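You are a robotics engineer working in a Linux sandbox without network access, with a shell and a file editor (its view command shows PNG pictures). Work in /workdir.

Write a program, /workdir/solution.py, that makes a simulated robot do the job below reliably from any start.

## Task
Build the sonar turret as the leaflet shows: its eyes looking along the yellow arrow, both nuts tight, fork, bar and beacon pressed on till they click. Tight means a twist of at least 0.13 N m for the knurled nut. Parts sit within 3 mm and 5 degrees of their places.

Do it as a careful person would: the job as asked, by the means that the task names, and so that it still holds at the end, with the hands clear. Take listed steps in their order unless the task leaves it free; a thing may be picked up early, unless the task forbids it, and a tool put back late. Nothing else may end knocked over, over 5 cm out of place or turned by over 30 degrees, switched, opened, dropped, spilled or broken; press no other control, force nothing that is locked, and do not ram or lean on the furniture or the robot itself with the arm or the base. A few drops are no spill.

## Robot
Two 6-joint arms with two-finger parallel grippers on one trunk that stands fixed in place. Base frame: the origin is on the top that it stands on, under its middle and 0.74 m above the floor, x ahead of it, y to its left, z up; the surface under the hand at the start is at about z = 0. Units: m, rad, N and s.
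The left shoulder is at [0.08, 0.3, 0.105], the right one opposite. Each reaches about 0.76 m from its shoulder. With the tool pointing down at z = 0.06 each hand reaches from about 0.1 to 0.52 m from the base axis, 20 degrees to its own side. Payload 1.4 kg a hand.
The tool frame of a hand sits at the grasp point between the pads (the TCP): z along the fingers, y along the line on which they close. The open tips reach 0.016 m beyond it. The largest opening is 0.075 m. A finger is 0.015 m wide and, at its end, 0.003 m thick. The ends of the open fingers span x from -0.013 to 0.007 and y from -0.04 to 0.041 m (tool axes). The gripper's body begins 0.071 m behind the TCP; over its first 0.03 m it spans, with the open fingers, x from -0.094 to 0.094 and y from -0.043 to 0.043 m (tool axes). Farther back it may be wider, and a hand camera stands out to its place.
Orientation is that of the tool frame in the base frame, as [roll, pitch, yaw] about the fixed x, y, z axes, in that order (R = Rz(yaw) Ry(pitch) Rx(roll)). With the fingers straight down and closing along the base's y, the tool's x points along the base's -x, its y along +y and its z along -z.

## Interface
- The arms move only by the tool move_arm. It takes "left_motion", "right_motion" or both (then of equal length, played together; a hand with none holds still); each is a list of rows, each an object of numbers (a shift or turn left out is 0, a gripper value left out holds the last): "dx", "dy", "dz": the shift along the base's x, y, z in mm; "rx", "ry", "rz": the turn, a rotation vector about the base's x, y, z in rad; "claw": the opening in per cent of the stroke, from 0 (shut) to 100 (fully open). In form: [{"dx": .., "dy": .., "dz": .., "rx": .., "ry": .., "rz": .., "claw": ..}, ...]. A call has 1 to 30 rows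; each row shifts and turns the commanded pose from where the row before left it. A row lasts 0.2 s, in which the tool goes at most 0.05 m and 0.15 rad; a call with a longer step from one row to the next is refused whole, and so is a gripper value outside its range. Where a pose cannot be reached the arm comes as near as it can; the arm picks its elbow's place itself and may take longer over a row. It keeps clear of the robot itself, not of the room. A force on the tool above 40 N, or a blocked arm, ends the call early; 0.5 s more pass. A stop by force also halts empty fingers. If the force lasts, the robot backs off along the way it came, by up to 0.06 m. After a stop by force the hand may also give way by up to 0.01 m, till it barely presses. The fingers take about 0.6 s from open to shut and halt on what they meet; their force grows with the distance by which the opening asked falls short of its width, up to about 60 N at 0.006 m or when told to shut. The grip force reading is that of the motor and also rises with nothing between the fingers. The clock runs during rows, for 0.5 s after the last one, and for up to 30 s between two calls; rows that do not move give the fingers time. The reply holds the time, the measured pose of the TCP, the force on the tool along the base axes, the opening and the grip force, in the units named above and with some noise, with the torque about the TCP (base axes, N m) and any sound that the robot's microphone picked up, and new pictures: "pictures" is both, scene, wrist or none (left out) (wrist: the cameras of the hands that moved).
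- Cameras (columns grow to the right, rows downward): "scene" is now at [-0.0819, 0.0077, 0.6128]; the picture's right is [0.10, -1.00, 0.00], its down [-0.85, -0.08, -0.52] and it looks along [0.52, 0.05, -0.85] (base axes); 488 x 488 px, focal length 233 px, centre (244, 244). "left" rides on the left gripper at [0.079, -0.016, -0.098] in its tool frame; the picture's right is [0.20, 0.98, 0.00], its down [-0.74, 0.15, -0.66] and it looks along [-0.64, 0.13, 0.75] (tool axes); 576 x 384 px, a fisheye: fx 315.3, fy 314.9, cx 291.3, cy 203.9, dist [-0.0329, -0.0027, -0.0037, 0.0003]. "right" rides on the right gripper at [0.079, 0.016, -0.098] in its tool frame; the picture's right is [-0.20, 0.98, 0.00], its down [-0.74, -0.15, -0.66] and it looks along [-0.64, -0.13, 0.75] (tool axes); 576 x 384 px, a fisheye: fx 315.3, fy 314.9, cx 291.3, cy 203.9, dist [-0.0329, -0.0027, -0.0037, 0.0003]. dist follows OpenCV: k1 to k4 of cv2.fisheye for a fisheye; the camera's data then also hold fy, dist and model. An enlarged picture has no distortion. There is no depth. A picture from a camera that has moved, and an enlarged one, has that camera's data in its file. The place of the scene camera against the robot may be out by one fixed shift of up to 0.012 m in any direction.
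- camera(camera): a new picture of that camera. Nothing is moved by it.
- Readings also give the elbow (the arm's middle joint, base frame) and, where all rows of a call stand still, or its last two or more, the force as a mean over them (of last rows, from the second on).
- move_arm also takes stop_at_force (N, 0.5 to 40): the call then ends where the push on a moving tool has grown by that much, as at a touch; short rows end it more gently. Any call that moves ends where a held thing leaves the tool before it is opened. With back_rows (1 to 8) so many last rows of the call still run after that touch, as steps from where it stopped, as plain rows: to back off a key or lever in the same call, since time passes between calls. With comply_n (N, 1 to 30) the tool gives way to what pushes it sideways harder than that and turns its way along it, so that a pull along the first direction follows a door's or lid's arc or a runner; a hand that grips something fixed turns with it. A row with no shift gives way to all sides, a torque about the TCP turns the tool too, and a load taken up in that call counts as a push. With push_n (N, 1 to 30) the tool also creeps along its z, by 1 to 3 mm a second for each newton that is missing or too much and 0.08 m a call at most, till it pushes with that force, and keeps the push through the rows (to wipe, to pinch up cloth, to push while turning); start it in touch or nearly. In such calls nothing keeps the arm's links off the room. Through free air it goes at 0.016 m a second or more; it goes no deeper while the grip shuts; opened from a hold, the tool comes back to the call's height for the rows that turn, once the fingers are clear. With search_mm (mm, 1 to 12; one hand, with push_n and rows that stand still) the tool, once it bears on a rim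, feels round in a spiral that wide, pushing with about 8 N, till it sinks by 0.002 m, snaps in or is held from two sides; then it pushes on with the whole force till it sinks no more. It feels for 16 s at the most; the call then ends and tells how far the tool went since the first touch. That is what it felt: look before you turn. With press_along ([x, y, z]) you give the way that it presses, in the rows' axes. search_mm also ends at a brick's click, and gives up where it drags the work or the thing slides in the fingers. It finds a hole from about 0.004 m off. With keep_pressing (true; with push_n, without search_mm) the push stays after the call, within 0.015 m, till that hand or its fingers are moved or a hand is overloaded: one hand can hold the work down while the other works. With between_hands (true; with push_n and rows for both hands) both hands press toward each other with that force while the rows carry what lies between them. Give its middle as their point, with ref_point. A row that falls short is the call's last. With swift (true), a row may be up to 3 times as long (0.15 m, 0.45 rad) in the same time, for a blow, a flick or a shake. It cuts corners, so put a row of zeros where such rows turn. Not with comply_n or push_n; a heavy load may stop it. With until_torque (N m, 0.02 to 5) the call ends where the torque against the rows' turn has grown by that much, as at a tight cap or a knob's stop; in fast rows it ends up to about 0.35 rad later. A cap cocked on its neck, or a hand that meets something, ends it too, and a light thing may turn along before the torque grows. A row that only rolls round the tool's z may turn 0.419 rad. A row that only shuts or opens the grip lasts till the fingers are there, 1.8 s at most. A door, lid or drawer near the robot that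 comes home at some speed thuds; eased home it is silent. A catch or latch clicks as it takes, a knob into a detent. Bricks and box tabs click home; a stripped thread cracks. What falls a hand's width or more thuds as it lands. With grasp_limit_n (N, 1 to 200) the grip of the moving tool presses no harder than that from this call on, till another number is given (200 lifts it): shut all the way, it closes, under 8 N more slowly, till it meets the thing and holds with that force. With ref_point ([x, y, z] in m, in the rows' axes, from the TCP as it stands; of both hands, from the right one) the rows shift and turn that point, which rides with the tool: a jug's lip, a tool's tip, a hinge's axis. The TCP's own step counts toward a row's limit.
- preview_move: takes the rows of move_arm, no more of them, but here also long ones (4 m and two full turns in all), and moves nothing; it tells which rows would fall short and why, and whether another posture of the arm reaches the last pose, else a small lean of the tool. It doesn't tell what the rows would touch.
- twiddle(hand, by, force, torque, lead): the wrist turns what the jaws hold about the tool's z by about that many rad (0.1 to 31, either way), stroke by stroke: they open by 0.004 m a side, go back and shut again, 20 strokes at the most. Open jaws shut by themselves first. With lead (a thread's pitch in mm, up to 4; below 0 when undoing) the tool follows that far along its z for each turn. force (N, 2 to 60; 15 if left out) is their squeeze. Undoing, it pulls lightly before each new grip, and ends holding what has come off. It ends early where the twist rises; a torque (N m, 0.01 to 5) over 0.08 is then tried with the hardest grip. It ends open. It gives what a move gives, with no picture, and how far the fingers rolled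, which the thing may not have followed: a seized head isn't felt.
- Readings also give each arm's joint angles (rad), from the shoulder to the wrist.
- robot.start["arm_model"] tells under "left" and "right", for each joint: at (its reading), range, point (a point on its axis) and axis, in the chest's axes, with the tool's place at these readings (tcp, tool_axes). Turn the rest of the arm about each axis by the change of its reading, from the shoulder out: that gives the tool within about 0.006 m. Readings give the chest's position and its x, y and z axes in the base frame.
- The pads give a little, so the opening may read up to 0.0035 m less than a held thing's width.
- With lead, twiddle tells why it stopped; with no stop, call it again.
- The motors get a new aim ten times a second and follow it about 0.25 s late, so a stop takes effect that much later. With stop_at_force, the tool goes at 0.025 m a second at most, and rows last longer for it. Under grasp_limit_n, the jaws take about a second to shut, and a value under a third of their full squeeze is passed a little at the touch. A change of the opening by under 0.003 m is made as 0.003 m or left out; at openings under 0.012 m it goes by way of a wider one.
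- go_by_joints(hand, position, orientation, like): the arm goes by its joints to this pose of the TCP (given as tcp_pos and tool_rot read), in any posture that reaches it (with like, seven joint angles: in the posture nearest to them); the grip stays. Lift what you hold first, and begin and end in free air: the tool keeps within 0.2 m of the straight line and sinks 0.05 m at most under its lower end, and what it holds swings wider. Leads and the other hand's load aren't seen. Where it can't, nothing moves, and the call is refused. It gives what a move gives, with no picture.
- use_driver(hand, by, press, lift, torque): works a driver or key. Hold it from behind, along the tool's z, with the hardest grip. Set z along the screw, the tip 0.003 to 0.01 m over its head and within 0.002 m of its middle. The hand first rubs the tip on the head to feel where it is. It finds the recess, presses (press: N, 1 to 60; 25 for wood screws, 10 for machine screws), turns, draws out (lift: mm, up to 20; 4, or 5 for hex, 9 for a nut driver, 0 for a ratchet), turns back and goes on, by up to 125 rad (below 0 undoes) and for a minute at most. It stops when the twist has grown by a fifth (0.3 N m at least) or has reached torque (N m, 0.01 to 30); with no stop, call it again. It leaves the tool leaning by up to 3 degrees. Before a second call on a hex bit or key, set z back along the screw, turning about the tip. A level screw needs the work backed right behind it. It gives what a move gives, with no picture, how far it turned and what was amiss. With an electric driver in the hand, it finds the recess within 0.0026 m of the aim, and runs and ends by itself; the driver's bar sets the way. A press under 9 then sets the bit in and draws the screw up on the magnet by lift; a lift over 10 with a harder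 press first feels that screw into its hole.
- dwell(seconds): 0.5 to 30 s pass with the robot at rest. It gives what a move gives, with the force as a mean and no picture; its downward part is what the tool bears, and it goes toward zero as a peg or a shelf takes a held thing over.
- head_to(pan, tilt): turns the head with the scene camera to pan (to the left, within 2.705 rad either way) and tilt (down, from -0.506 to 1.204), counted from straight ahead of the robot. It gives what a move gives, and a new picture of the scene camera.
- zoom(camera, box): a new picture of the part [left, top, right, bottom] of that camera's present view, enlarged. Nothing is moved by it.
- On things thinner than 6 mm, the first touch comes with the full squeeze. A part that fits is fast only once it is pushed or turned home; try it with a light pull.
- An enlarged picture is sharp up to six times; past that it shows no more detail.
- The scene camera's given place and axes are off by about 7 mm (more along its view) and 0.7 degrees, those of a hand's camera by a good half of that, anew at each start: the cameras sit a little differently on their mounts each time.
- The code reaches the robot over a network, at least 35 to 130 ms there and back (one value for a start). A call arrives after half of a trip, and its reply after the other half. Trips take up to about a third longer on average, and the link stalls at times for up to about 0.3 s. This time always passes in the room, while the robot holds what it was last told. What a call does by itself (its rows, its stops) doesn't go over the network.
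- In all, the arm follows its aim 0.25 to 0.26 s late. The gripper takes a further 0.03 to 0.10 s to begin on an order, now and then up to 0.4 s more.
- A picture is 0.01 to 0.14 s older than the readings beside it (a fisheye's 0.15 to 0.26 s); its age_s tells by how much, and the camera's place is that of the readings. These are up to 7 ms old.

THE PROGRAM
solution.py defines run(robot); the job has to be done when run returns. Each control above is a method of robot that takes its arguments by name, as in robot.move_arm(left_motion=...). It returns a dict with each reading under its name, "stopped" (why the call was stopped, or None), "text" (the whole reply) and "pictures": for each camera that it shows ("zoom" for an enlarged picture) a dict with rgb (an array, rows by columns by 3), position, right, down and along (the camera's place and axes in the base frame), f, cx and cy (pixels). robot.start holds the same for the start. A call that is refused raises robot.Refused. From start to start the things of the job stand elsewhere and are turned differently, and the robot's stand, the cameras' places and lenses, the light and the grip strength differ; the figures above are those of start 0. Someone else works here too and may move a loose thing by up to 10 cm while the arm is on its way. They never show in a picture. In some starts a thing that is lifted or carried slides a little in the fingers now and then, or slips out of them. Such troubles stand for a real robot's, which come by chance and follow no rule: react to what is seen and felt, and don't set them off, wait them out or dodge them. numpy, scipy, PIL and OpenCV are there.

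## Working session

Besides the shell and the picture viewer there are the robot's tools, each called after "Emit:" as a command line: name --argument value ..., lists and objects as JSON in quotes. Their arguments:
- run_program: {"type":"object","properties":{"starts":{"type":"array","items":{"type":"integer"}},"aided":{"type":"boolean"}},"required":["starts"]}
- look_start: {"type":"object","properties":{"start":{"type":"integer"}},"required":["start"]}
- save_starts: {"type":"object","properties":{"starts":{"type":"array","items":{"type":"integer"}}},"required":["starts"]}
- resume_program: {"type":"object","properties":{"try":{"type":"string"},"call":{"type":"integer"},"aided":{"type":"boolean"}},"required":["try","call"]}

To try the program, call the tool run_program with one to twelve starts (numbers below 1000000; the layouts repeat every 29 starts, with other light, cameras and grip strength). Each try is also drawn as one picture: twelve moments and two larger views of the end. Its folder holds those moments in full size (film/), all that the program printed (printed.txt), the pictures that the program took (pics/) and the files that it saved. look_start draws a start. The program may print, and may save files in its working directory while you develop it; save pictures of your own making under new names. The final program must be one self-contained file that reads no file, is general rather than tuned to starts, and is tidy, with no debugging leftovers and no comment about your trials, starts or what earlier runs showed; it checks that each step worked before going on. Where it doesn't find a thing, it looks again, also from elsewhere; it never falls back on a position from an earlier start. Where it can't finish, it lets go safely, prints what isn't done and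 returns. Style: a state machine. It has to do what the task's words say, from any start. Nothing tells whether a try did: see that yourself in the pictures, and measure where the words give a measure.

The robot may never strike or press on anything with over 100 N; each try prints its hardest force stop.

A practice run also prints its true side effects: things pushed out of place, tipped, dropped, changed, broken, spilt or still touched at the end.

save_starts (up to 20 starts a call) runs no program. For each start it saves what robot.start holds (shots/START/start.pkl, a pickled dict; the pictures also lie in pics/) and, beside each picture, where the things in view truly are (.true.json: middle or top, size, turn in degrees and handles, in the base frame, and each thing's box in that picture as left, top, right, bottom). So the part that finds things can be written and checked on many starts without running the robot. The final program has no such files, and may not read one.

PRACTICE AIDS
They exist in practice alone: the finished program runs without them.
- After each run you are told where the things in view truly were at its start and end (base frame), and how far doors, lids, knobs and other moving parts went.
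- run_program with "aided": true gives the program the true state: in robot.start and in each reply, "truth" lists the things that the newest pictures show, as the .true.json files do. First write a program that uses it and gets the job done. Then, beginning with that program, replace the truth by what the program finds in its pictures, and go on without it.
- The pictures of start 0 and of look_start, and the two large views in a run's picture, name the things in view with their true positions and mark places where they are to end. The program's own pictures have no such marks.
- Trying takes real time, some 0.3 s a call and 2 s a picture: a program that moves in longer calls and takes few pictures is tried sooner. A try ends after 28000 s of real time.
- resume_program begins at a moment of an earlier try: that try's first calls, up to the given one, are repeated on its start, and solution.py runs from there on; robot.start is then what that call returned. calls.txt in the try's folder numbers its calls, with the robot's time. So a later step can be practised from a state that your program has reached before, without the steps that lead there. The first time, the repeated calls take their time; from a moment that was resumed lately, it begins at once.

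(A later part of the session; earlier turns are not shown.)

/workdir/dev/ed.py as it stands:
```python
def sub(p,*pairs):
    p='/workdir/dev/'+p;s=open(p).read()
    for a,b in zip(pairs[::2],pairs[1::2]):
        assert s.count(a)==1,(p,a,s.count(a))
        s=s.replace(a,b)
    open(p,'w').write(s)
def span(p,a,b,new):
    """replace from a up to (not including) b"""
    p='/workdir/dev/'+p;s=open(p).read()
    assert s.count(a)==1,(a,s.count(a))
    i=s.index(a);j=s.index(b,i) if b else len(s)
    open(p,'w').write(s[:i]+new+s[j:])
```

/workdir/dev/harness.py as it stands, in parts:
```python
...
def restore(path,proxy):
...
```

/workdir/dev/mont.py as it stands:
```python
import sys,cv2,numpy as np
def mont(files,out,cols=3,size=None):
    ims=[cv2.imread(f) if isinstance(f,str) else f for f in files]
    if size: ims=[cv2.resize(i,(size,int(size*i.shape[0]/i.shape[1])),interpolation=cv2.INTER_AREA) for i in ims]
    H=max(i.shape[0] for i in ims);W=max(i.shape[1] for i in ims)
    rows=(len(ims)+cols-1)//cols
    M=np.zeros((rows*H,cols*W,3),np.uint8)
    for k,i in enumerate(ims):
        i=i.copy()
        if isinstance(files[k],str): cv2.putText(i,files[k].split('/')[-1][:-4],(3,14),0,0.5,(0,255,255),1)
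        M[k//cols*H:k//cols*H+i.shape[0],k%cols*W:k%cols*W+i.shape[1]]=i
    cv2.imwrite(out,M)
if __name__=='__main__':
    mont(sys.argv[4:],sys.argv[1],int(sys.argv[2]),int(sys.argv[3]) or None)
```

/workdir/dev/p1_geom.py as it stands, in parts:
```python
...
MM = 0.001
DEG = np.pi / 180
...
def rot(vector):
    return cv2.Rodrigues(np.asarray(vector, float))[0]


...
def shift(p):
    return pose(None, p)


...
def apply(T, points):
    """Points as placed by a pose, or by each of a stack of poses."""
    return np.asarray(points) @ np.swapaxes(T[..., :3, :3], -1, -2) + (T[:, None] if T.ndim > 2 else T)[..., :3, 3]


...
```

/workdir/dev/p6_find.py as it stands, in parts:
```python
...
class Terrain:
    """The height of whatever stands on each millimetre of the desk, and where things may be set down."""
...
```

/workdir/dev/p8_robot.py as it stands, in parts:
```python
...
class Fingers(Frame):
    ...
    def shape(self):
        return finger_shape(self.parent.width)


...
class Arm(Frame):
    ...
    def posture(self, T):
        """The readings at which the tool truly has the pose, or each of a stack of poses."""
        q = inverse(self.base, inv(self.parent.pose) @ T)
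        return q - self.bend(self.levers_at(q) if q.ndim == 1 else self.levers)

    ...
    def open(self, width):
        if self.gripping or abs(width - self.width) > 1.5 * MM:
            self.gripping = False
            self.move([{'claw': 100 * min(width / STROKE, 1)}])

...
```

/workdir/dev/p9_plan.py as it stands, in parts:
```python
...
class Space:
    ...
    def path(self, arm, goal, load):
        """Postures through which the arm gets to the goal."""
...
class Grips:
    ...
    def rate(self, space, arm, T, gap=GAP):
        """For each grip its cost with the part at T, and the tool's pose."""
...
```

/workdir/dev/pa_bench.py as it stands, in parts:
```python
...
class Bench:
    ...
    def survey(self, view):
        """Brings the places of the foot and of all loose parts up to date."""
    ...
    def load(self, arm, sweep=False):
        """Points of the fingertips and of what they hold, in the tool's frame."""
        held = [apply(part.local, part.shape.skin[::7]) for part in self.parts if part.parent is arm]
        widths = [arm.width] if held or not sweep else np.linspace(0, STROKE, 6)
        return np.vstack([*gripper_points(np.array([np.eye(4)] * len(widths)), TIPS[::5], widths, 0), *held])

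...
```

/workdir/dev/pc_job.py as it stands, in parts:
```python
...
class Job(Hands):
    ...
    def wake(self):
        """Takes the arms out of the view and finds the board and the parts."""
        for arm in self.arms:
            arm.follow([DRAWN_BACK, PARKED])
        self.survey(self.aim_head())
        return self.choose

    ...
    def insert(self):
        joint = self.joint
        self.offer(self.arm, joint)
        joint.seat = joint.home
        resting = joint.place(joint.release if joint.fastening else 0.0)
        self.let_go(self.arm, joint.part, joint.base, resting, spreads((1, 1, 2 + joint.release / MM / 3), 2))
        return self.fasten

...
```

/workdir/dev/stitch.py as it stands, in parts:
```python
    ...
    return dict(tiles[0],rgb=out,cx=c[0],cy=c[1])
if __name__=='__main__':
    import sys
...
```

View /workdir/pics/m.png

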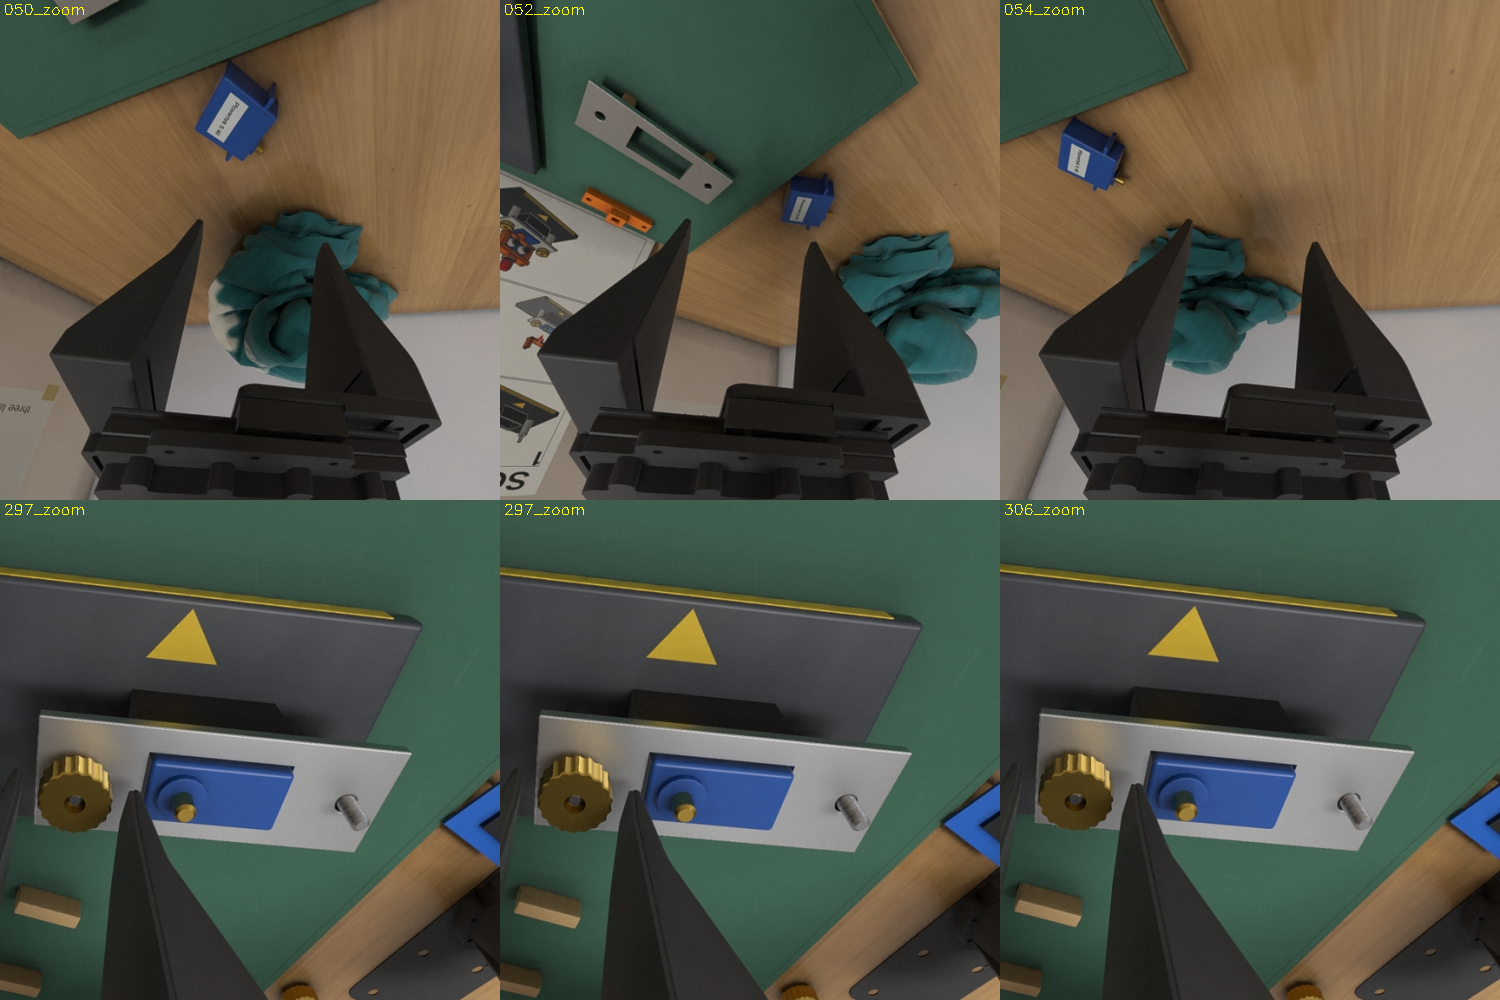

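```bash
cd /workdir; ls runs/048_start7/pics | grep png | awk -F_ '$1>305 && $1<325' | tr '\n' ' '; python dev/mont.py pics/m.png 3 500 runs/048_start7/pics/057_zoom.png runs/048_start7/pics/31[0-4]_zoom.png shots/7/pics/*left.png shots/7/pics/*scene.png
```

```text
306_zoom.png 316_zoom.png [ WARN:0@0.050] global loadsave.cpp:275 findDecoder imread_('runs/048_start7/pics/31[0-4]_zoom.png'): can't open/read file: check file path/integrity
Traceback (most recent call last):
  File "/workdir/dev/mont.py", line 14, in <module>
    mont(sys.argv[4:],sys.argv[1],int(sys.argv[2]),int(sys.argv[3]) or None)
    ~~~~^^^^^^^^^^^^^^^^^^^^^^^^^^^^^^^^^^^^^^^^^^^^^^^^^^^^^^^^^^^^^^^^^^^^
  File "/workdir/dev/mont.py", line 4, in mont
    if size: ims=[cv2.resize(i,(size,int(size*i.shape[0]/i.shape[1])),interpolation=cv2.INTER_AREA) for i in ims]
                                              ^^^^^^^
AttributeError: 'NoneType' object has no attribute 'shape'
```

View /workdir/pics/m.png

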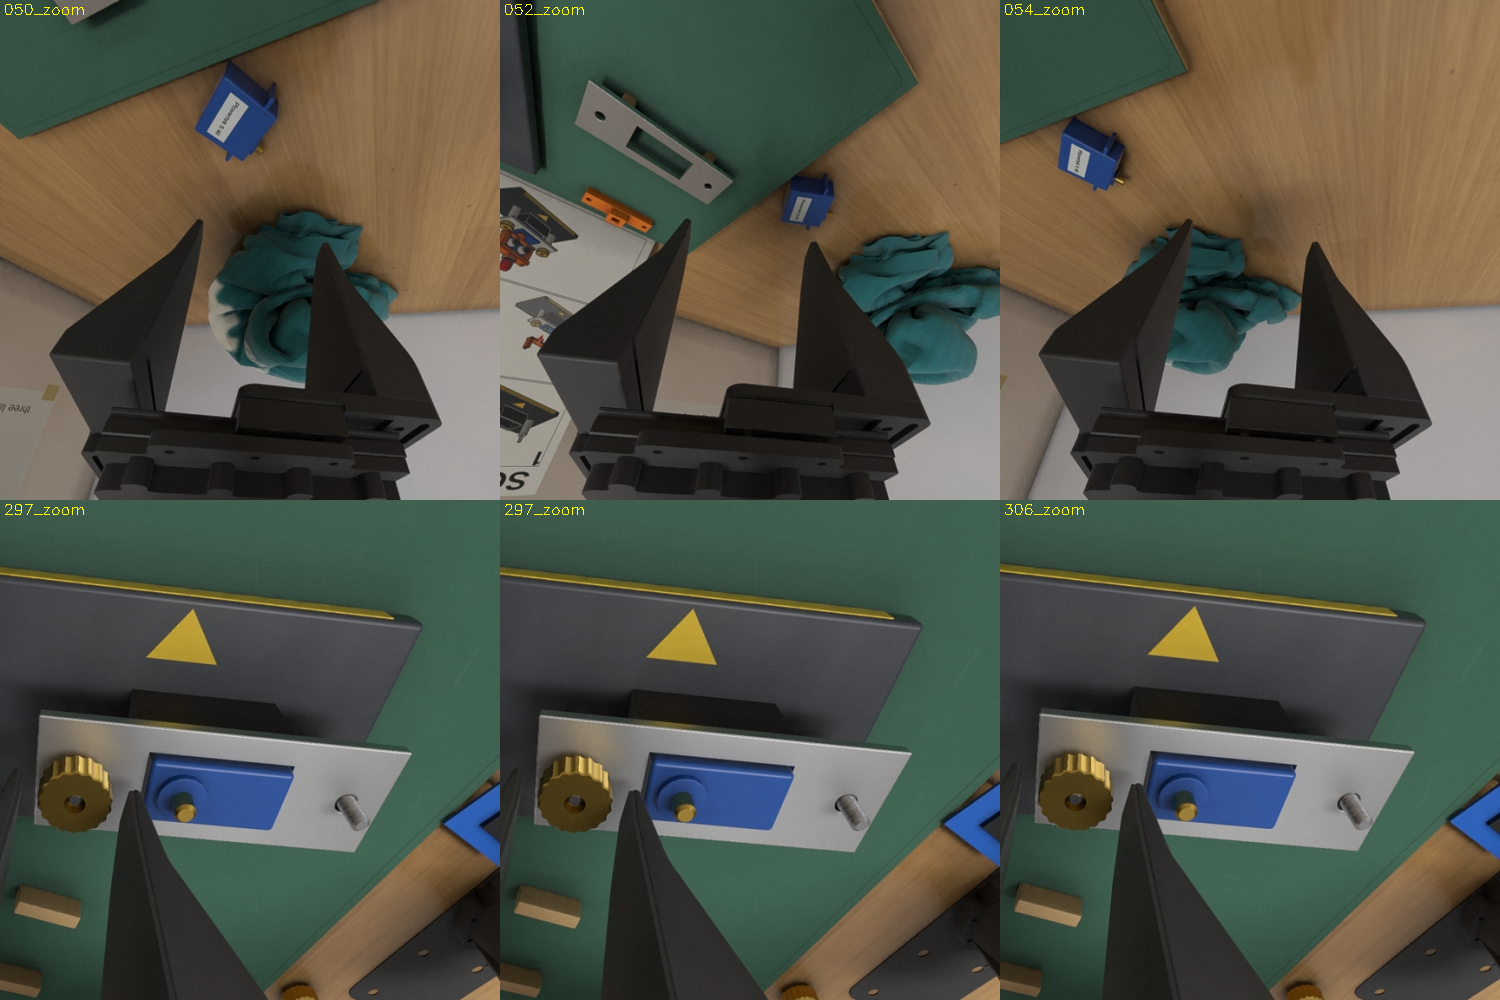

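```bash
cd /workdir; cat > dev/mont.py <<'E'
import sys,cv2,os,numpy as np
def mont(files,out,cols,size):
    if os.path.exists(out):os.remove(out)
    files=[f for f in files if os.path.exists(f)]
    ims=[cv2.imread(f) for f in files]
    if size: ims=[cv2.resize(i,(size,int(size*i.shape[0]/i.shape[1])),interpolation=cv2.INTER_AREA) for i in ims]
    H=max(i.shape[0] for i in ims);W=max(i.shape[1] for i in ims);cols=min(cols,len(ims))
    M=np.zeros((H*-(-len(ims)//cols),W*cols,3),np.uint8)
    for k,(f,i) in enumerate(zip(files,ims)):
        y,x=k//cols*H,k%cols*W;M[y:y+i.shape[0],x:x+i.shape[1]]=i
        cv2.putText(M,os.path.basename(f)[:-4],(x+4,y+16),0,.5,(0,255,255),1)
    cv2.imwrite(out,M)
if __name__=='__main__':mont(sys.argv[4:],sys.argv[1],int(sys.argv[2]),int(sys.argv[3]) or None)
E
python dev/mont.py pics/m.png 3 480 runs/048_start7/pics/057_zoom.png  runs/048_start7/pics/316_zoom.png shots/7/pics/*scene.png
```

```text
(no output)
```

View /workdir/pics/m.png

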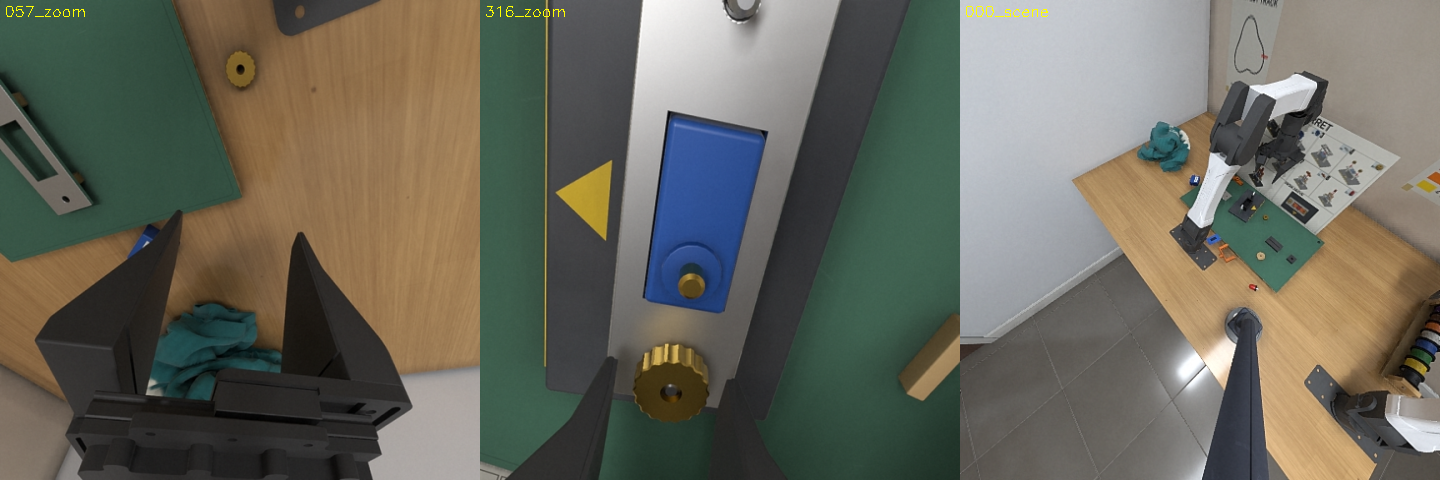

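```bash
cd /workdir
ls runs/*/survey.pkl | wc -l; python - <<'E'
import pickle,glob
fs=sorted(glob.glob('/workdir/runs/*/survey.pkl'));print([f.split('/')[3] for f in fs])
d=pickle.load(open(fs[-1],'rb'));print(type(d),[ (k,type(v)) for k,v in d.items()])
E
cat > dev/t1.py <<'E'
import sys,os;sys.path.insert(0,'/workdir/dev');os.chdir('/tmp')
from watch import *
job=restore('/workdir/runs/048_start7/ck_289*',None)
j=job.joint;arm=job.left
job.ground=Terrain(usable=job.ground.usable)
space=job.space(job.parts)
for r in range(60,125,8):
  for b in (0,35):
    p=apply(job.stand.pose,arm.base*(1,1,0)+r*MM*rot(b*DEG*Z)@X)
    c,T=j.grips.rate(space,arm,shift(p))
    g=np.unravel_index(c.argmin(),c.shape)
    print(r,b,c.min().round(2),np.isfinite(c).sum(),T[g][:3,2],arm.posture(T[g]))
E
OMP_NUM_THREADS=1 python dev/t1.py; cat dev/p1_geom.py | sed -n 1,94p
```

```text
15
['012_start0', '012_start2', '012_start7', '013_start31', '013_start32', '013_start33', '013_start34', '013_start35', '013_start36', '013_start38', '013_start44', '013_start48', '013_start49', '013_start50', '013_start54']
<class 'dict'> [('start', <class 'dict'>), ('K', <class 'dict'>), ('scene', <class 'dict'>), ('truth', <class 'list'>), ('tiles', <class 'list'>), ('fingers', <class 'list'>)]
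60 0 inf 0 [ 0.  0. -1.] [-0.   -0.64  1.12  1.1   0.03 -0.03]
60 35 inf 0 [ 0.  0. -1.] [ 0.34 -0.67  1.13  1.12  0.03  0.32]
68 0 inf 0 [ 0.  0. -1.] [-0.   -0.6   1.11  1.07  0.03 -0.03]
68 35 inf 0 [ 0.  0. -1.] [ 0.36 -0.62  1.12  1.09  0.03  0.34]
76 0 inf 0 [ 0.  0. -1.] [-0.   -0.55  1.09  1.05  0.03 -0.03]
76 35 inf 0 [ 0.  0. -1.] [ 0.38 -0.58  1.1   1.06  0.03  0.35]
84 0 inf 0 [ 0.  0. -1.] [-0.   -0.51  1.07  1.02  0.03 -0.03]
84 35 inf 0 [ 0.  0. -1.] [ 0.39 -0.54  1.08  1.04  0.03  0.37]
92 0 inf 0 [ 0.  0. -1.] [-0.   -0.47  1.05  1.    0.03 -0.03]
92 35 inf 0 [ 0.  0. -1.] [ 0.41 -0.5   1.06  1.01  0.03  0.38]
100 0 1.17 10 [-0.13  0.48 -0.87] [-0.75  0.01  0.94  1.09  0.29  0.47]
100 35 1.14 12 [-0.35  0.35 -0.87] [-0.2  -0.01  0.96  1.09  0.31  0.5 ]
108 0 0.09 22 [-0.1  -0.37 -0.92] [ 0.66 -0.12  0.96  1.06 -0.21 -0.64]
108 35 0.15 22 [-0.35  0.35 -0.87] [-0.17  0.01  0.94  1.08  0.32  0.53]
116 0 0.06 54 [-0.07 -0.25 -0.97] [ 0.55 -0.24  0.98  1.04 -0.15 -0.76]
116 35 0.04 54 [-0.11  0.07 -0.99] [ 0.2  -0.32  0.99  1.02  0.11  0.7 ]
124 0 0.03 58 [ 0.  0. -1.] [-0.26 -0.4   1.    0.98  0.03  0.76]
124 35 0.03 54 [ 0.  0. -1.] [ 0.33 -0.42  1.01  0.99  0.03  0.83]
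import collections
import copy
import functools
import itertools

import cv2
import numpy as np
from scipy.linalg import block_diag
from scipy.spatial import ConvexHull
from scipy.spatial.transform import Rotation

MM = 0.001
DEG = np.pi / 180
X, Y, Z = np.eye(3)


# ---------------------------------------------------------------- rigid motions

def rot(vector):
    return cv2.Rodrigues(np.asarray(vector, float))[0]


def rotvec(R):
    return Rotation.from_matrix(R[:3, :3]).as_rotvec()


def pose(R=None, p=(0, 0, 0)):
    T = np.eye(4)
    if R is not None:
        T[:3, :3] = R
    T[:3, 3] = p
    return T


def shift(p):
    return pose(None, p)


def turn(vector, about=(0, 0, 0)):
    R = rot(vector)
    return pose(R, about - R @ np.asarray(about, float))


def inv(T):
    return pose(T[:3, :3].T, -T[:3, :3].T @ T[:3, 3])


def apply(T, points):
    """Points as placed by a pose, or by each of a stack of poses."""
    return np.asarray(points) @ np.swapaxes(T[..., :3, :3], -1, -2) + (T[:, None] if T.ndim > 2 else T)[..., :3, 3]


def shifted(T, step):
    T = T.copy()
    T[..., :3, 3] += step
    return T


def norm(v):
    return np.linalg.norm(v, axis=-1)


def unit(v):
    return np.asarray(v, float) / np.maximum(norm(v), 1e-12)[..., None]


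def angle_between(a, b):
    return np.arccos(np.clip(unit(a) @ unit(b), -1, 1))


def swing(a, b):
    """The shortest turn that takes direction a to direction b, as a rotation vector."""
    axis = np.cross(a, b)
    if norm(axis) < 1e-9:
        axis = np.cross(a, X if abs(a[0]) < 0.9 else Y)
    return unit(axis) * angle_between(a, b)


def difference(A, B):
    """Shift and rotation vector that take pose B to pose A."""
    return np.r_[A[:3, 3] - B[:3, 3], rotvec(A[:3, :3] @ B[:3, :3].T)]


def nudge(T, step):
    return pose(rot(step[3:]) @ T[:3, :3], T[:3, 3] + step[:3])


def grid(*axes):
    return np.array(list(itertools.product(*axes)), float)


def spreads(shifts, turns):
    """A covariance of poses from its spreads in mm and degrees."""
    return np.diag(np.square(np.r_[np.ones(3) * shifts * MM, np.ones(3) * turns * DEG]))
```

```bash
cd /workdir/dev; sed -n 1,125p p2_shape.py | grep -n "class Shape" -A28; grep -n "def circle" -A5 p2_shape.py
```

```text
87:class Shape:
88-    """Below the floor, its solids are too rough to be matched with pictures."""
89-
90-    def __init__(self, solids, floor=-np.inf):
91-        self.solids, self.floor = solids, floor
92-        self.vertices = np.vstack([s.vertices for s in solids])
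93-        self.low, self.high = self.vertices.min(0), self.vertices.max(0)
94-        self.centre = (self.low + self.high) / 2
95-        self.radius = norm(self.vertices - self.centre).max()
96-
97-    @functools.cached_property
98-    def skin(self):
99-        return np.vstack([skin(solid, 3 * MM) for solid in self.solids])
100-
101-
102-def cast(bodies, rays):
103-    """Distance, solid's number and surface normal where unit rays from the origin first meet
104-    the bodies, which are (shape, pose) pairs."""
105-    depth = np.full(len(rays), np.inf)
106-    which = np.full(len(rays), -1)
107-    normals = np.zeros((len(rays), 3))
108-    number = -1
109-    for shape, T in bodies:
110-        eye, local = inv(T)[:3, 3], rays @ T[:3, :3]
111-        for solid in shape.solids:
112-            number += 1
113-            towards = solid.centre - eye
114-            near = np.flatnonzero(towards @ towards - np.maximum(local @ towards, 0) ** 2 < solid.radius ** 2)
115-            if not len(near):
35:def circle(axis, sides):
36-    a = np.arange(sides) * 2 * np.pi / sides
37-    return np.c_[np.cos(a), np.sin(a), 0 * a] @ rot(swing(Z, axis)).T
38-
39-
40-def lathe(origin, profile, colour, axis=Z, sides=24, marks=()):
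```

```bash
cd /workdir; ls dev; wc -l dev/p*.py; cat solution.py
```

```text
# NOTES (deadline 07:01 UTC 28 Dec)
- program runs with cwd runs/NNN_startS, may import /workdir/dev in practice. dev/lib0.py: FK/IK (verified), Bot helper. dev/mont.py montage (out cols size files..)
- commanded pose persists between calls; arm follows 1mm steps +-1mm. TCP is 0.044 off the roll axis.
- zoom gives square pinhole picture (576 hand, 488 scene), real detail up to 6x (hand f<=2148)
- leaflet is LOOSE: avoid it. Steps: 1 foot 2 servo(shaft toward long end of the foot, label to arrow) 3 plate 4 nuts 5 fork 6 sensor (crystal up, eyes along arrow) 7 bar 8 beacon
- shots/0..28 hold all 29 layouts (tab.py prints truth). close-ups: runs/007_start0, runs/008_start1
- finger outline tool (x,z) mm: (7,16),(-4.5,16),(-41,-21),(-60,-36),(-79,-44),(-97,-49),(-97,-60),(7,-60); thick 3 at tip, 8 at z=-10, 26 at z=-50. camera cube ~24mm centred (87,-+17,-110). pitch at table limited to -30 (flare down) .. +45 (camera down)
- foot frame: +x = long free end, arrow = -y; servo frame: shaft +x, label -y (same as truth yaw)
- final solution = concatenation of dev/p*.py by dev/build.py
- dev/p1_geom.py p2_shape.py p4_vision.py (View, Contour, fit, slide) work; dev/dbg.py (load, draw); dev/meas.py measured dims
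foot {'h': 10.19, 'b': 1.62, 'px': -10.08, 'ax': -0.01, 'aw': 11.23, 'ay0': 23.96, 'ay1': 39.03, 'sx': 60.24, 'sy': 0.18, 's0': 1.31, 's1': 8.85, 'ox': 23.67, 'oy': 13.6, 'ix': 20.83, 'iy': 10.72, 'ph': 32.12, 'pd': 40.16, 'pr': 5.99, 'pz': 41.0, 'sr': 2.5, 'c': 1.0, 'top': 56.24, 'cw': 0.98} [0.77, 0.85, 0.79, 0.79]
servo {'h': 36.67, 'b': 1.38, 'lx': 15.01, 'l0': 6.76, 'l1': 18.76, 'hx': 23.98, 'hy': 4.99, 'hr': 2.04, 'fx': 27.0, 'fy': 9.45, 'f0': 26.32, 'f1': 28.71, 'sx': 9.98, 'br': 6.9, 'bh': 38.98, 'sr': 2.96, 'c': 0.88, 'top': 46.14} [0.9, 0.84, 0.89, 0.87]
plate {'oy': 17.81, 'ix': 20.89, 'iy': 10.74, 'h': 4.1, 'hx': 40.14, 'hr': 3.17} [0.95, 0.65, 0.41, 0.66]
nut {'h': 7.88, 'r2': 9.47, 'hr': 2.84} [0.67, 0.64, 0.66, 0.63]
bar {'y': 8.06, 'h': 8.0, 'b': 0.64, 'hx': 26.31, 'hr': 2.34, 'bx': 7.52, 'by': 7.49, 'top': 16.12, 's': 4.24, 's2': 3.27} [0.91, 0.88, 0.61]
beacon {'pr': 3.03, 'c': 0.69, 'z0': 5.59, 'z1': 11.62, 'r0': 8.49, 'r1': 8.25, 'z2': 23.85, 'r2': 6.53, 'z3': 28.26, 'r3': 2.85, 'z4': 30.42, 'top': 30.85} [0.9, 0.91, 0.9]
fork {'hr': 7.01, 'hc': 0.36, 'z0': 9.68, 'z1': 13.79, 'br': 3.18, 'by': 7.84, 'b': 0.93, 'x0': 20.47, 'x1': 23.67, 'x2': 28.94, 'uy': 5.89, 'z2': 41.8, 'px': 26.17, 'pr': 1.96, 'c': 0.91, 'top': 47.34, 'sl': 1.03} [0.86, 0.37, 0.55, 0.77, 0.82, 0.76]
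sensor {'t': 0.73, 'h': 27.09, 'kx': 10.96, 'ky': 2.56, 'k0': 8.36, 'k1': 17.14, 'qx': 4.99, 'qy': 2.68, 'q0': 21.29, 'q1': 24.33, 'cx': 11.42, 'cz': 13.02, 'cr': 7.96, 'cl': 12.67, 'mr': 6.59} [0.87, 0.91, 0.62, 0.67, 0.91, 0.9, 0.87, 0.7, 0.79]
__pycache__
cal1.py
cal2.py
cal_011_start0.pkl
cal_011_start10.pkl
cal_011_start44.pkl
dbg.py
devsol.py
ed.py
fing.py
harness.py
k0.py
lib0.py
m1.txt
m2.txt
meas.py
mont.py
ortho.py
p1_geom.py
p2_shape.py
p3_parts.py
p4_vision.py
p5_kin.py
p6_find.py
p7_belief.py
p8_robot.py
p9_plan.py
pa_bench.py
pb_hands.py
pc_job.py
plot.py
scenecams.pkl
stitch.py
t1.py
t2.py
t3.py
tdet.py
watch.py
x_survey.py
xs.py
    94 dev/p1_geom.py
   125 dev/p2_shape.py
    92 dev/p3_parts.py
   202 dev/p4_vision.py
    55 dev/p5_kin.py
   225 dev/p6_find.py
    97 dev/p7_belief.py
   227 dev/p8_robot.py
   294 dev/p9_plan.py
   258 dev/pa_bench.py
   240 dev/pb_hands.py
   286 dev/pc_job.py
     9 dev/plot.py
  2204 total
import os;os.environ['OMP_NUM_THREADS']='1';os.environ['OPENBLAS_NUM_THREADS']='1'
import sys;sys.path.insert(0,'/workdir/dev')
import watch
RESUME=None
def run(robot):watch.go(robot,RESUME)
```

```bash
cd /workdir/dev; cat p1_geom.py p2_shape.py p3_parts.py
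```

```text
import collections
import copy
import functools
import itertools

import cv2
import numpy as np
from scipy.linalg import block_diag
from scipy.spatial import ConvexHull
from scipy.spatial.transform import Rotation

MM = 0.001
DEG = np.pi / 180
X, Y, Z = np.eye(3)


# ---------------------------------------------------------------- rigid motions

def rot(vector):
    return cv2.Rodrigues(np.asarray(vector, float))[0]


def rotvec(R):
    return Rotation.from_matrix(R[:3, :3]).as_rotvec()


def pose(R=None, p=(0, 0, 0)):
    T = np.eye(4)
    if R is not None:
        T[:3, :3] = R
    T[:3, 3] = p
    return T


def shift(p):
    return pose(None, p)


def turn(vector, about=(0, 0, 0)):
    R = rot(vector)
    return pose(R, about - R @ np.asarray(about, float))


def inv(T):
    return pose(T[:3, :3].T, -T[:3, :3].T @ T[:3, 3])


def apply(T, points):
    """Points as placed by a pose, or by each of a stack of poses."""
    return np.asarray(points) @ np.swapaxes(T[..., :3, :3], -1, -2) + (T[:, None] if T.ndim > 2 else T)[..., :3, 3]


def shifted(T, step):
    T = T.copy()
    T[..., :3, 3] += step
    return T


def norm(v):
    return np.linalg.norm(v, axis=-1)


def unit(v):
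    return np.asarray(v, float) / np.maximum(norm(v), 1e-12)[..., None]


def angle_between(a, b):
    return np.arccos(np.clip(unit(a) @ unit(b), -1, 1))


def swing(a, b):
    """The shortest turn that takes direction a to direction b, as a rotation vector."""
    axis = np.cross(a, b)
    if norm(axis) < 1e-9:
        axis = np.cross(a, X if abs(a[0]) < 0.9 else Y)
    return unit(axis) * angle_between(a, b)


def difference(A, B):
    """Shift and rotation vector that take pose B to pose A."""
    return np.r_[A[:3, 3] - B[:3, 3], rotvec(A[:3, :3] @ B[:3, :3].T)]


def nudge(T, step):
    return pose(rot(step[3:]) @ T[:3, :3], T[:3, 3] + step[:3])


def grid(*axes):
    return np.array(list(itertools.product(*axes)), float)


def spreads(shifts, turns):
    """A covariance of poses from its spreads in mm and degrees."""
    return np.diag(np.square(np.r_[np.ones(3) * shifts * MM, np.ones(3) * turns * DEG]))
from p1_geom import *


# ---------------------------------------------------------------- shapes made of convex solids

class Solid:
    """A convex piece of one colour; edges are its creases as (from, to, normal, normal)."""

    def __init__(self, vertices, colour, edges=()):
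        self.vertices = np.asarray(vertices, float) * MM
        planes = ConvexHull(self.vertices).equations
        self.planes = planes[np.unique(np.round(planes, 5), axis=0, return_index=True)[1]]
        self.colour = colour
        self.edges = np.array(edges, float).reshape(-1, 4, 3) * [[MM], [MM], [1], [1]]
        self.centre = (self.vertices.min(0) + self.vertices.max(0)) / 2
        self.radius = norm(self.vertices - self.centre).max()


def box(xs, ys, zs, colour, bevel=0.0, marks=()):
    low, high = np.sort(np.array([xs, ys, zs], float)).T
    middle, half = (low + high) / 2, (high - low) / 2
    signs = grid((-1, 1), (-1, 1), (-1, 1))
    rounding = unit(grid((0, 1), (0, 1), (0, 1))[1:]) if bevel else np.zeros((1, 3))
    vertices = [middle + s * (half - bevel + bevel * d) for s in signs for d in rounding]
    edges = []
    for a in range(3):
        for s in signs[signs[:, a] < 0]:
            inset = half - 0.29 * bevel
            inset[a] = half[a] - bevel
            normals = np.delete(np.diag(s), a, 0)
            edges.append((middle + s * inset, middle + (s + 2 * np.eye(3)[a]) * inset, *normals))
    return Solid(vertices, colour, edges + list(marks))


def circle(axis, sides):
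    a = np.arange(sides) * 2 * np.pi / sides
    return np.c_[np.cos(a), np.sin(a), 0 * a] @ rot(swing(Z, axis)).T


def lathe(origin, profile, colour, axis=Z, sides=24, marks=()):
    """A round solid from (radius, height) pairs; its sharper rims are creases."""
    ring = circle(axis, sides)
    rims = [origin + r * ring + h * np.asarray(axis) for r, h in profile]
    outline = np.array([(0, profile[0][1])] + list(profile) + [(0, profile[-1][1])], float)
    slopes = unit(np.diff(outline, axis=0))
    edges = []
    for rim, before, after in zip(rims, slopes, slopes[1:]):
        if before @ after < 0.75:
            for a, b, out in zip(rim, np.roll(rim, -1, 0), unit(ring + np.roll(ring, -1, 0))):
                edges.append((a, b, *(s[1] * out - s[0] * np.asarray(axis) for s in (before, after))))
    return Solid(np.vstack(rims), colour, edges + list(marks))


def outline_mark(points, normal):
    points = np.asarray(points, float)
    return [(a, b, normal, normal) for a, b in zip(points, np.roll(points, -1, 0))]


def round_mark(centre, radius, normal):
    return outline_mark(centre + radius * circle(normal, 20), normal)


def square_mark(xs, ys, z, normal=Z):
    return outline_mark([(xs[0], ys[0], z), (xs[1], ys[0], z), (xs[1], ys[1], z), (xs[0], ys[1], z)], normal)


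def frame(outer, inner, zs, colour, x=0.0, marks=()):
    """Four walls round a rectangular opening, from the half sizes outside and inside."""
    (ox, oy), (ix, iy) = outer, inner
    ends = [box((x + s * ix, x + s * ox), (-oy, oy), zs, colour) for s in (-1, 1)]
    return ends + [box((x - ix, x + ix), (-oy, -iy), zs, colour, marks=marks),
                   box((x - ix, x + ix), (iy, oy), zs, colour)]


def skin(solid, spacing):
    """Points all over a solid's surface, about the spacing apart."""
    points = [solid.vertices]
    for corners in solid.vertices[ConvexHull(solid.vertices).simplices]:
        n = int(2 * norm(corners - np.roll(corners, 1, 0)).max() / spacing) + 1
        a, b = np.tril_indices(n + 1)
        points.append(np.c_[n - a, a - b, b] @ corners / n)
    points = np.vstack(points)
    outermost = np.argsort(-norm(points - solid.centre))
    return points[outermost[np.unique(np.floor(points[outermost] / spacing), axis=0, return_index=True)[1]]]


class Shape:
    """Below the floor, its solids are too rough to be matched with pictures."""

    def __init__(self, solids, floor=-np.inf):
        self.solids, self.floor = solids, floor
        self.vertices = np.vstack([s.vertices for s in solids])
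        self.low, self.high = self.vertices.min(0), self.vertices.max(0)
        self.centre = (self.low + self.high) / 2
        self.radius = norm(self.vertices - self.centre).max()

    def skin(self):
        return np.vstack([skin(solid, 3 * MM) for solid in self.solids])


def cast(bodies, rays):
    """Distance, solid's number and surface normal where unit rays from the origin first meet
    the bodies, which are (shape, pose) pairs."""
    depth = np.full(len(rays), np.inf)
    which = np.full(len(rays), -1)
    normals = np.zeros((len(rays), 3))
    number = -1
    for shape, T in bodies:
        eye, local = inv(T)[:3, 3], rays @ T[:3, :3]
        for solid in shape.solids:
            number += 1
            towards = solid.centre - eye
            near = np.flatnonzero(towards @ towards - np.maximum(local @ towards, 0) ** 2 < solid.radius ** 2)
            if not len(near):
                continue
            rate = local[near] @ solid.planes[:, :3].T
            rate[rate == 0] = 1e-12
            t = -(solid.planes[:, :3] @ eye + solid.planes[:, 3]) / rate
            entries = np.where(rate < 0, t, -np.inf)
            face, entry = entries.argmax(1), entries.max(1)
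            hit = (entry < np.where(rate > 0, t, np.inf).min(1)) & (entry > 0) & (entry < depth[near])
            depth[near[hit]], which[near[hit]] = entry[hit], number
            normals[near[hit]] = solid.planes[face[hit], :3] @ T[:3, :3].T
    return depth, which, normals
from p2_shape import *


# ---------------------------------------------------------------- the parts, in mm, each upright on z = 0

ORIGIN = np.zeros(3)
SIDES = (-1, 1)
POCKET_X, STUD_SPAN, PIN_SPAN = -10, 40.1, 26.2


def at(x=0.0, y=0.0, z=0.0):
    return np.array([x, y, z], float)


def make_foot():
    arrow = outline_mark([(-11.2, -24, 10.15), (11.2, -24, 10.15), (0, -39, 10.15)], Z)
    rim = square_mark((POCKET_X - 21.7, POCKET_X + 21.7), (-11.7, 11.7), 32)
    solids = [box((-70, 70), (-42, 42), (0, 10.1), 'grey', 1.6, arrow),
              box((-60, 60), (-42.2, -41), (1.3, 8.8), 'yellow')]
    solids += [lathe(at(x, y), [(4, -3), (4, 0)], 'black', sides=8) for x, y in grid((-58, 58), (-30, 30))]
    solids += frame((23.6, 13.6), (20.7, 10.7), (10.1, 32), 'black', POCKET_X, rim)
    for s in SIDES:
        base = at(POCKET_X + s * STUD_SPAN)
        solids += [lathe(base, [(6, 10.1), (6, 41)], 'steel'),
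                   lathe(base, [(2.5, 41), (2.5, 55.2), (1.5, 56.2)], 'steel', sides=12)]
    return Shape(solids)


def make_servo():
    label = outline_mark([(-15, -10.05, 6.7), (15, -10.05, 6.7), (15, -10.05, 18.7), (-15, -10.05, 18.7)], -Y)
    holes = [m for x, y in grid((-24, 24), (-5, 5)) for m in round_mark(at(x, y, 28.75), 2, Z)]
    return Shape([box((-20, 20), (-10, 10), (0, 36.6), 'blue', 1.3, label),
                  box((-27, 27), (-9.5, 9.5), (26.3, 28.7), 'blue', 0.4, holes),
                  lathe(at(10), [(6.9, 36.6), (6.9, 38.9)], 'blue'),
                  lathe(at(10), [(3, 38.9), (3, 45.2), (2.1, 46.1)], 'brass', sides=16)])


def make_plate():
    holes = [m for s in SIDES for z, normal in ((4, Z), (0, -Z))
             for m in round_mark(at(s * STUD_SPAN, 0, z), 3.15, normal)]
    return Shape(frame((51, 17.8), (20.85, 10.75), (0, 4), 'steel', marks=holes))


def make_nut():
    return Shape([lathe(ORIGIN, [(9.65, 4), (9.95, 4.7), (9.95, 11.1), (9.4, 12)], 'brass',
                        marks=round_mark(at(z=12), 2.85, Z)),
                  lathe(ORIGIN, [(4.7, 0), (5, 0.3), (5, 4)], 'brass', sides=16,
                        marks=round_mark(ORIGIN, 2.8, -Z))])


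def make_fork():
    solids = [lathe(ORIGIN, [(6.6, 0), (7, 0.4), (7, 9.8)], 'orange', marks=round_mark(ORIGIN, 3.2, -Z)),
              box((-29, 29), (-7.9, 7.9), (9.8, 13.8), 'orange', 0.9)]
    for s in SIDES:
        solids += [box((s * 23.6, s * 28.9), (-5.9, 5.9), (13.8, 41.8), 'orange', 0.4),
                   lathe(at(s * PIN_SPAN), [(2, 41.8), (2, 46.5), (1.1, 47.4)], 'orange', sides=12)]
        solids += [box((s * 20.5, s * 23.6), (t * 1.2, t * 5.9), (13.8, 41.8), 'orange') for t in SIDES]
    return Shape(solids)


def make_sensor():
    eyes = [lathe(at(s * 11.45, 0, 13), [(8, 0.8), (8, 12.7)], 'steel', -Y,
                  marks=round_mark(at(s * 11.45, -12.7, 13), 6.6, -Y)) for s in SIDES]
    return Shape([box((-23, 23), (-0.8, 0.8), (0, 27), 'blue'),
                  box((-11, 11), (0.8, 3.3), (8.4, 17.2), 'black'),
                  box((-5, 5), (-3.5, -0.8), (21.3, 24.3), 'steel', 1.0)] + eyes)


def make_bar():
    holes = [m for s in SIDES for z, normal in ((8, Z), (0, -Z))
             for m in round_mark(at(s * PIN_SPAN, 0, z), 2.3, normal)]
    socket = square_mark((-4.25, 4.25), (-4.25, 4.25), 16) + square_mark((-3.25, 3.25), (-3.25, 3.25), 15.2)
    return Shape([box((-31, 31), (-8, 8), (0, 8), 'orange', 0.6, holes),
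                  box((-7.5, 7.5), (-7.5, 7.5), (8, 16), 'orange', marks=socket)])


def make_beacon():
    return Shape([lathe(ORIGIN, [(2.3, 0), (3, 0.7), (3, 5.6)], 'steel', sides=16),
                  lathe(ORIGIN, [(9, 5.6), (9, 11.6)], 'black'),
                  lathe(ORIGIN, [(8.5, 11.6), (8.25, 23.85), (6.5, 28.3), (2.85, 30.4), (0.1, 30.85)], 'red')])


SHAPES = {'foot': make_foot(), 'servo': make_servo(), 'plate': make_plate(), 'nut': make_nut(),
          'fork': make_fork(), 'sensor': make_sensor(), 'bar': make_bar(), 'beacon': make_beacon()}


# The parts board, with the leaflet toward its +y, and what is fixed on it.
BOARD_TOP = 11 * MM
BOARD = Shape([box((-250, 250), (-135, 135), (10, 11), 'green'), box((-250, 250), (-135, 135), (0, 10), 'wood')])
HOLDERS = Shape([box((107, 163), (-24, 4), (11, 21), 'black'), box((198, 222), (-22, 2), (11, 21), 'black'),
                 lathe(at(135, -80), [(14, 11), (14, 17)], 'wood'), lathe(at(135, -80), [(3, 17), (3, 25)], 'steel')])
RISERS = Shape([box((x - 5, x + 5), (-10, 20), (11, 23), 'wood') for x in (-188, -132)])
```

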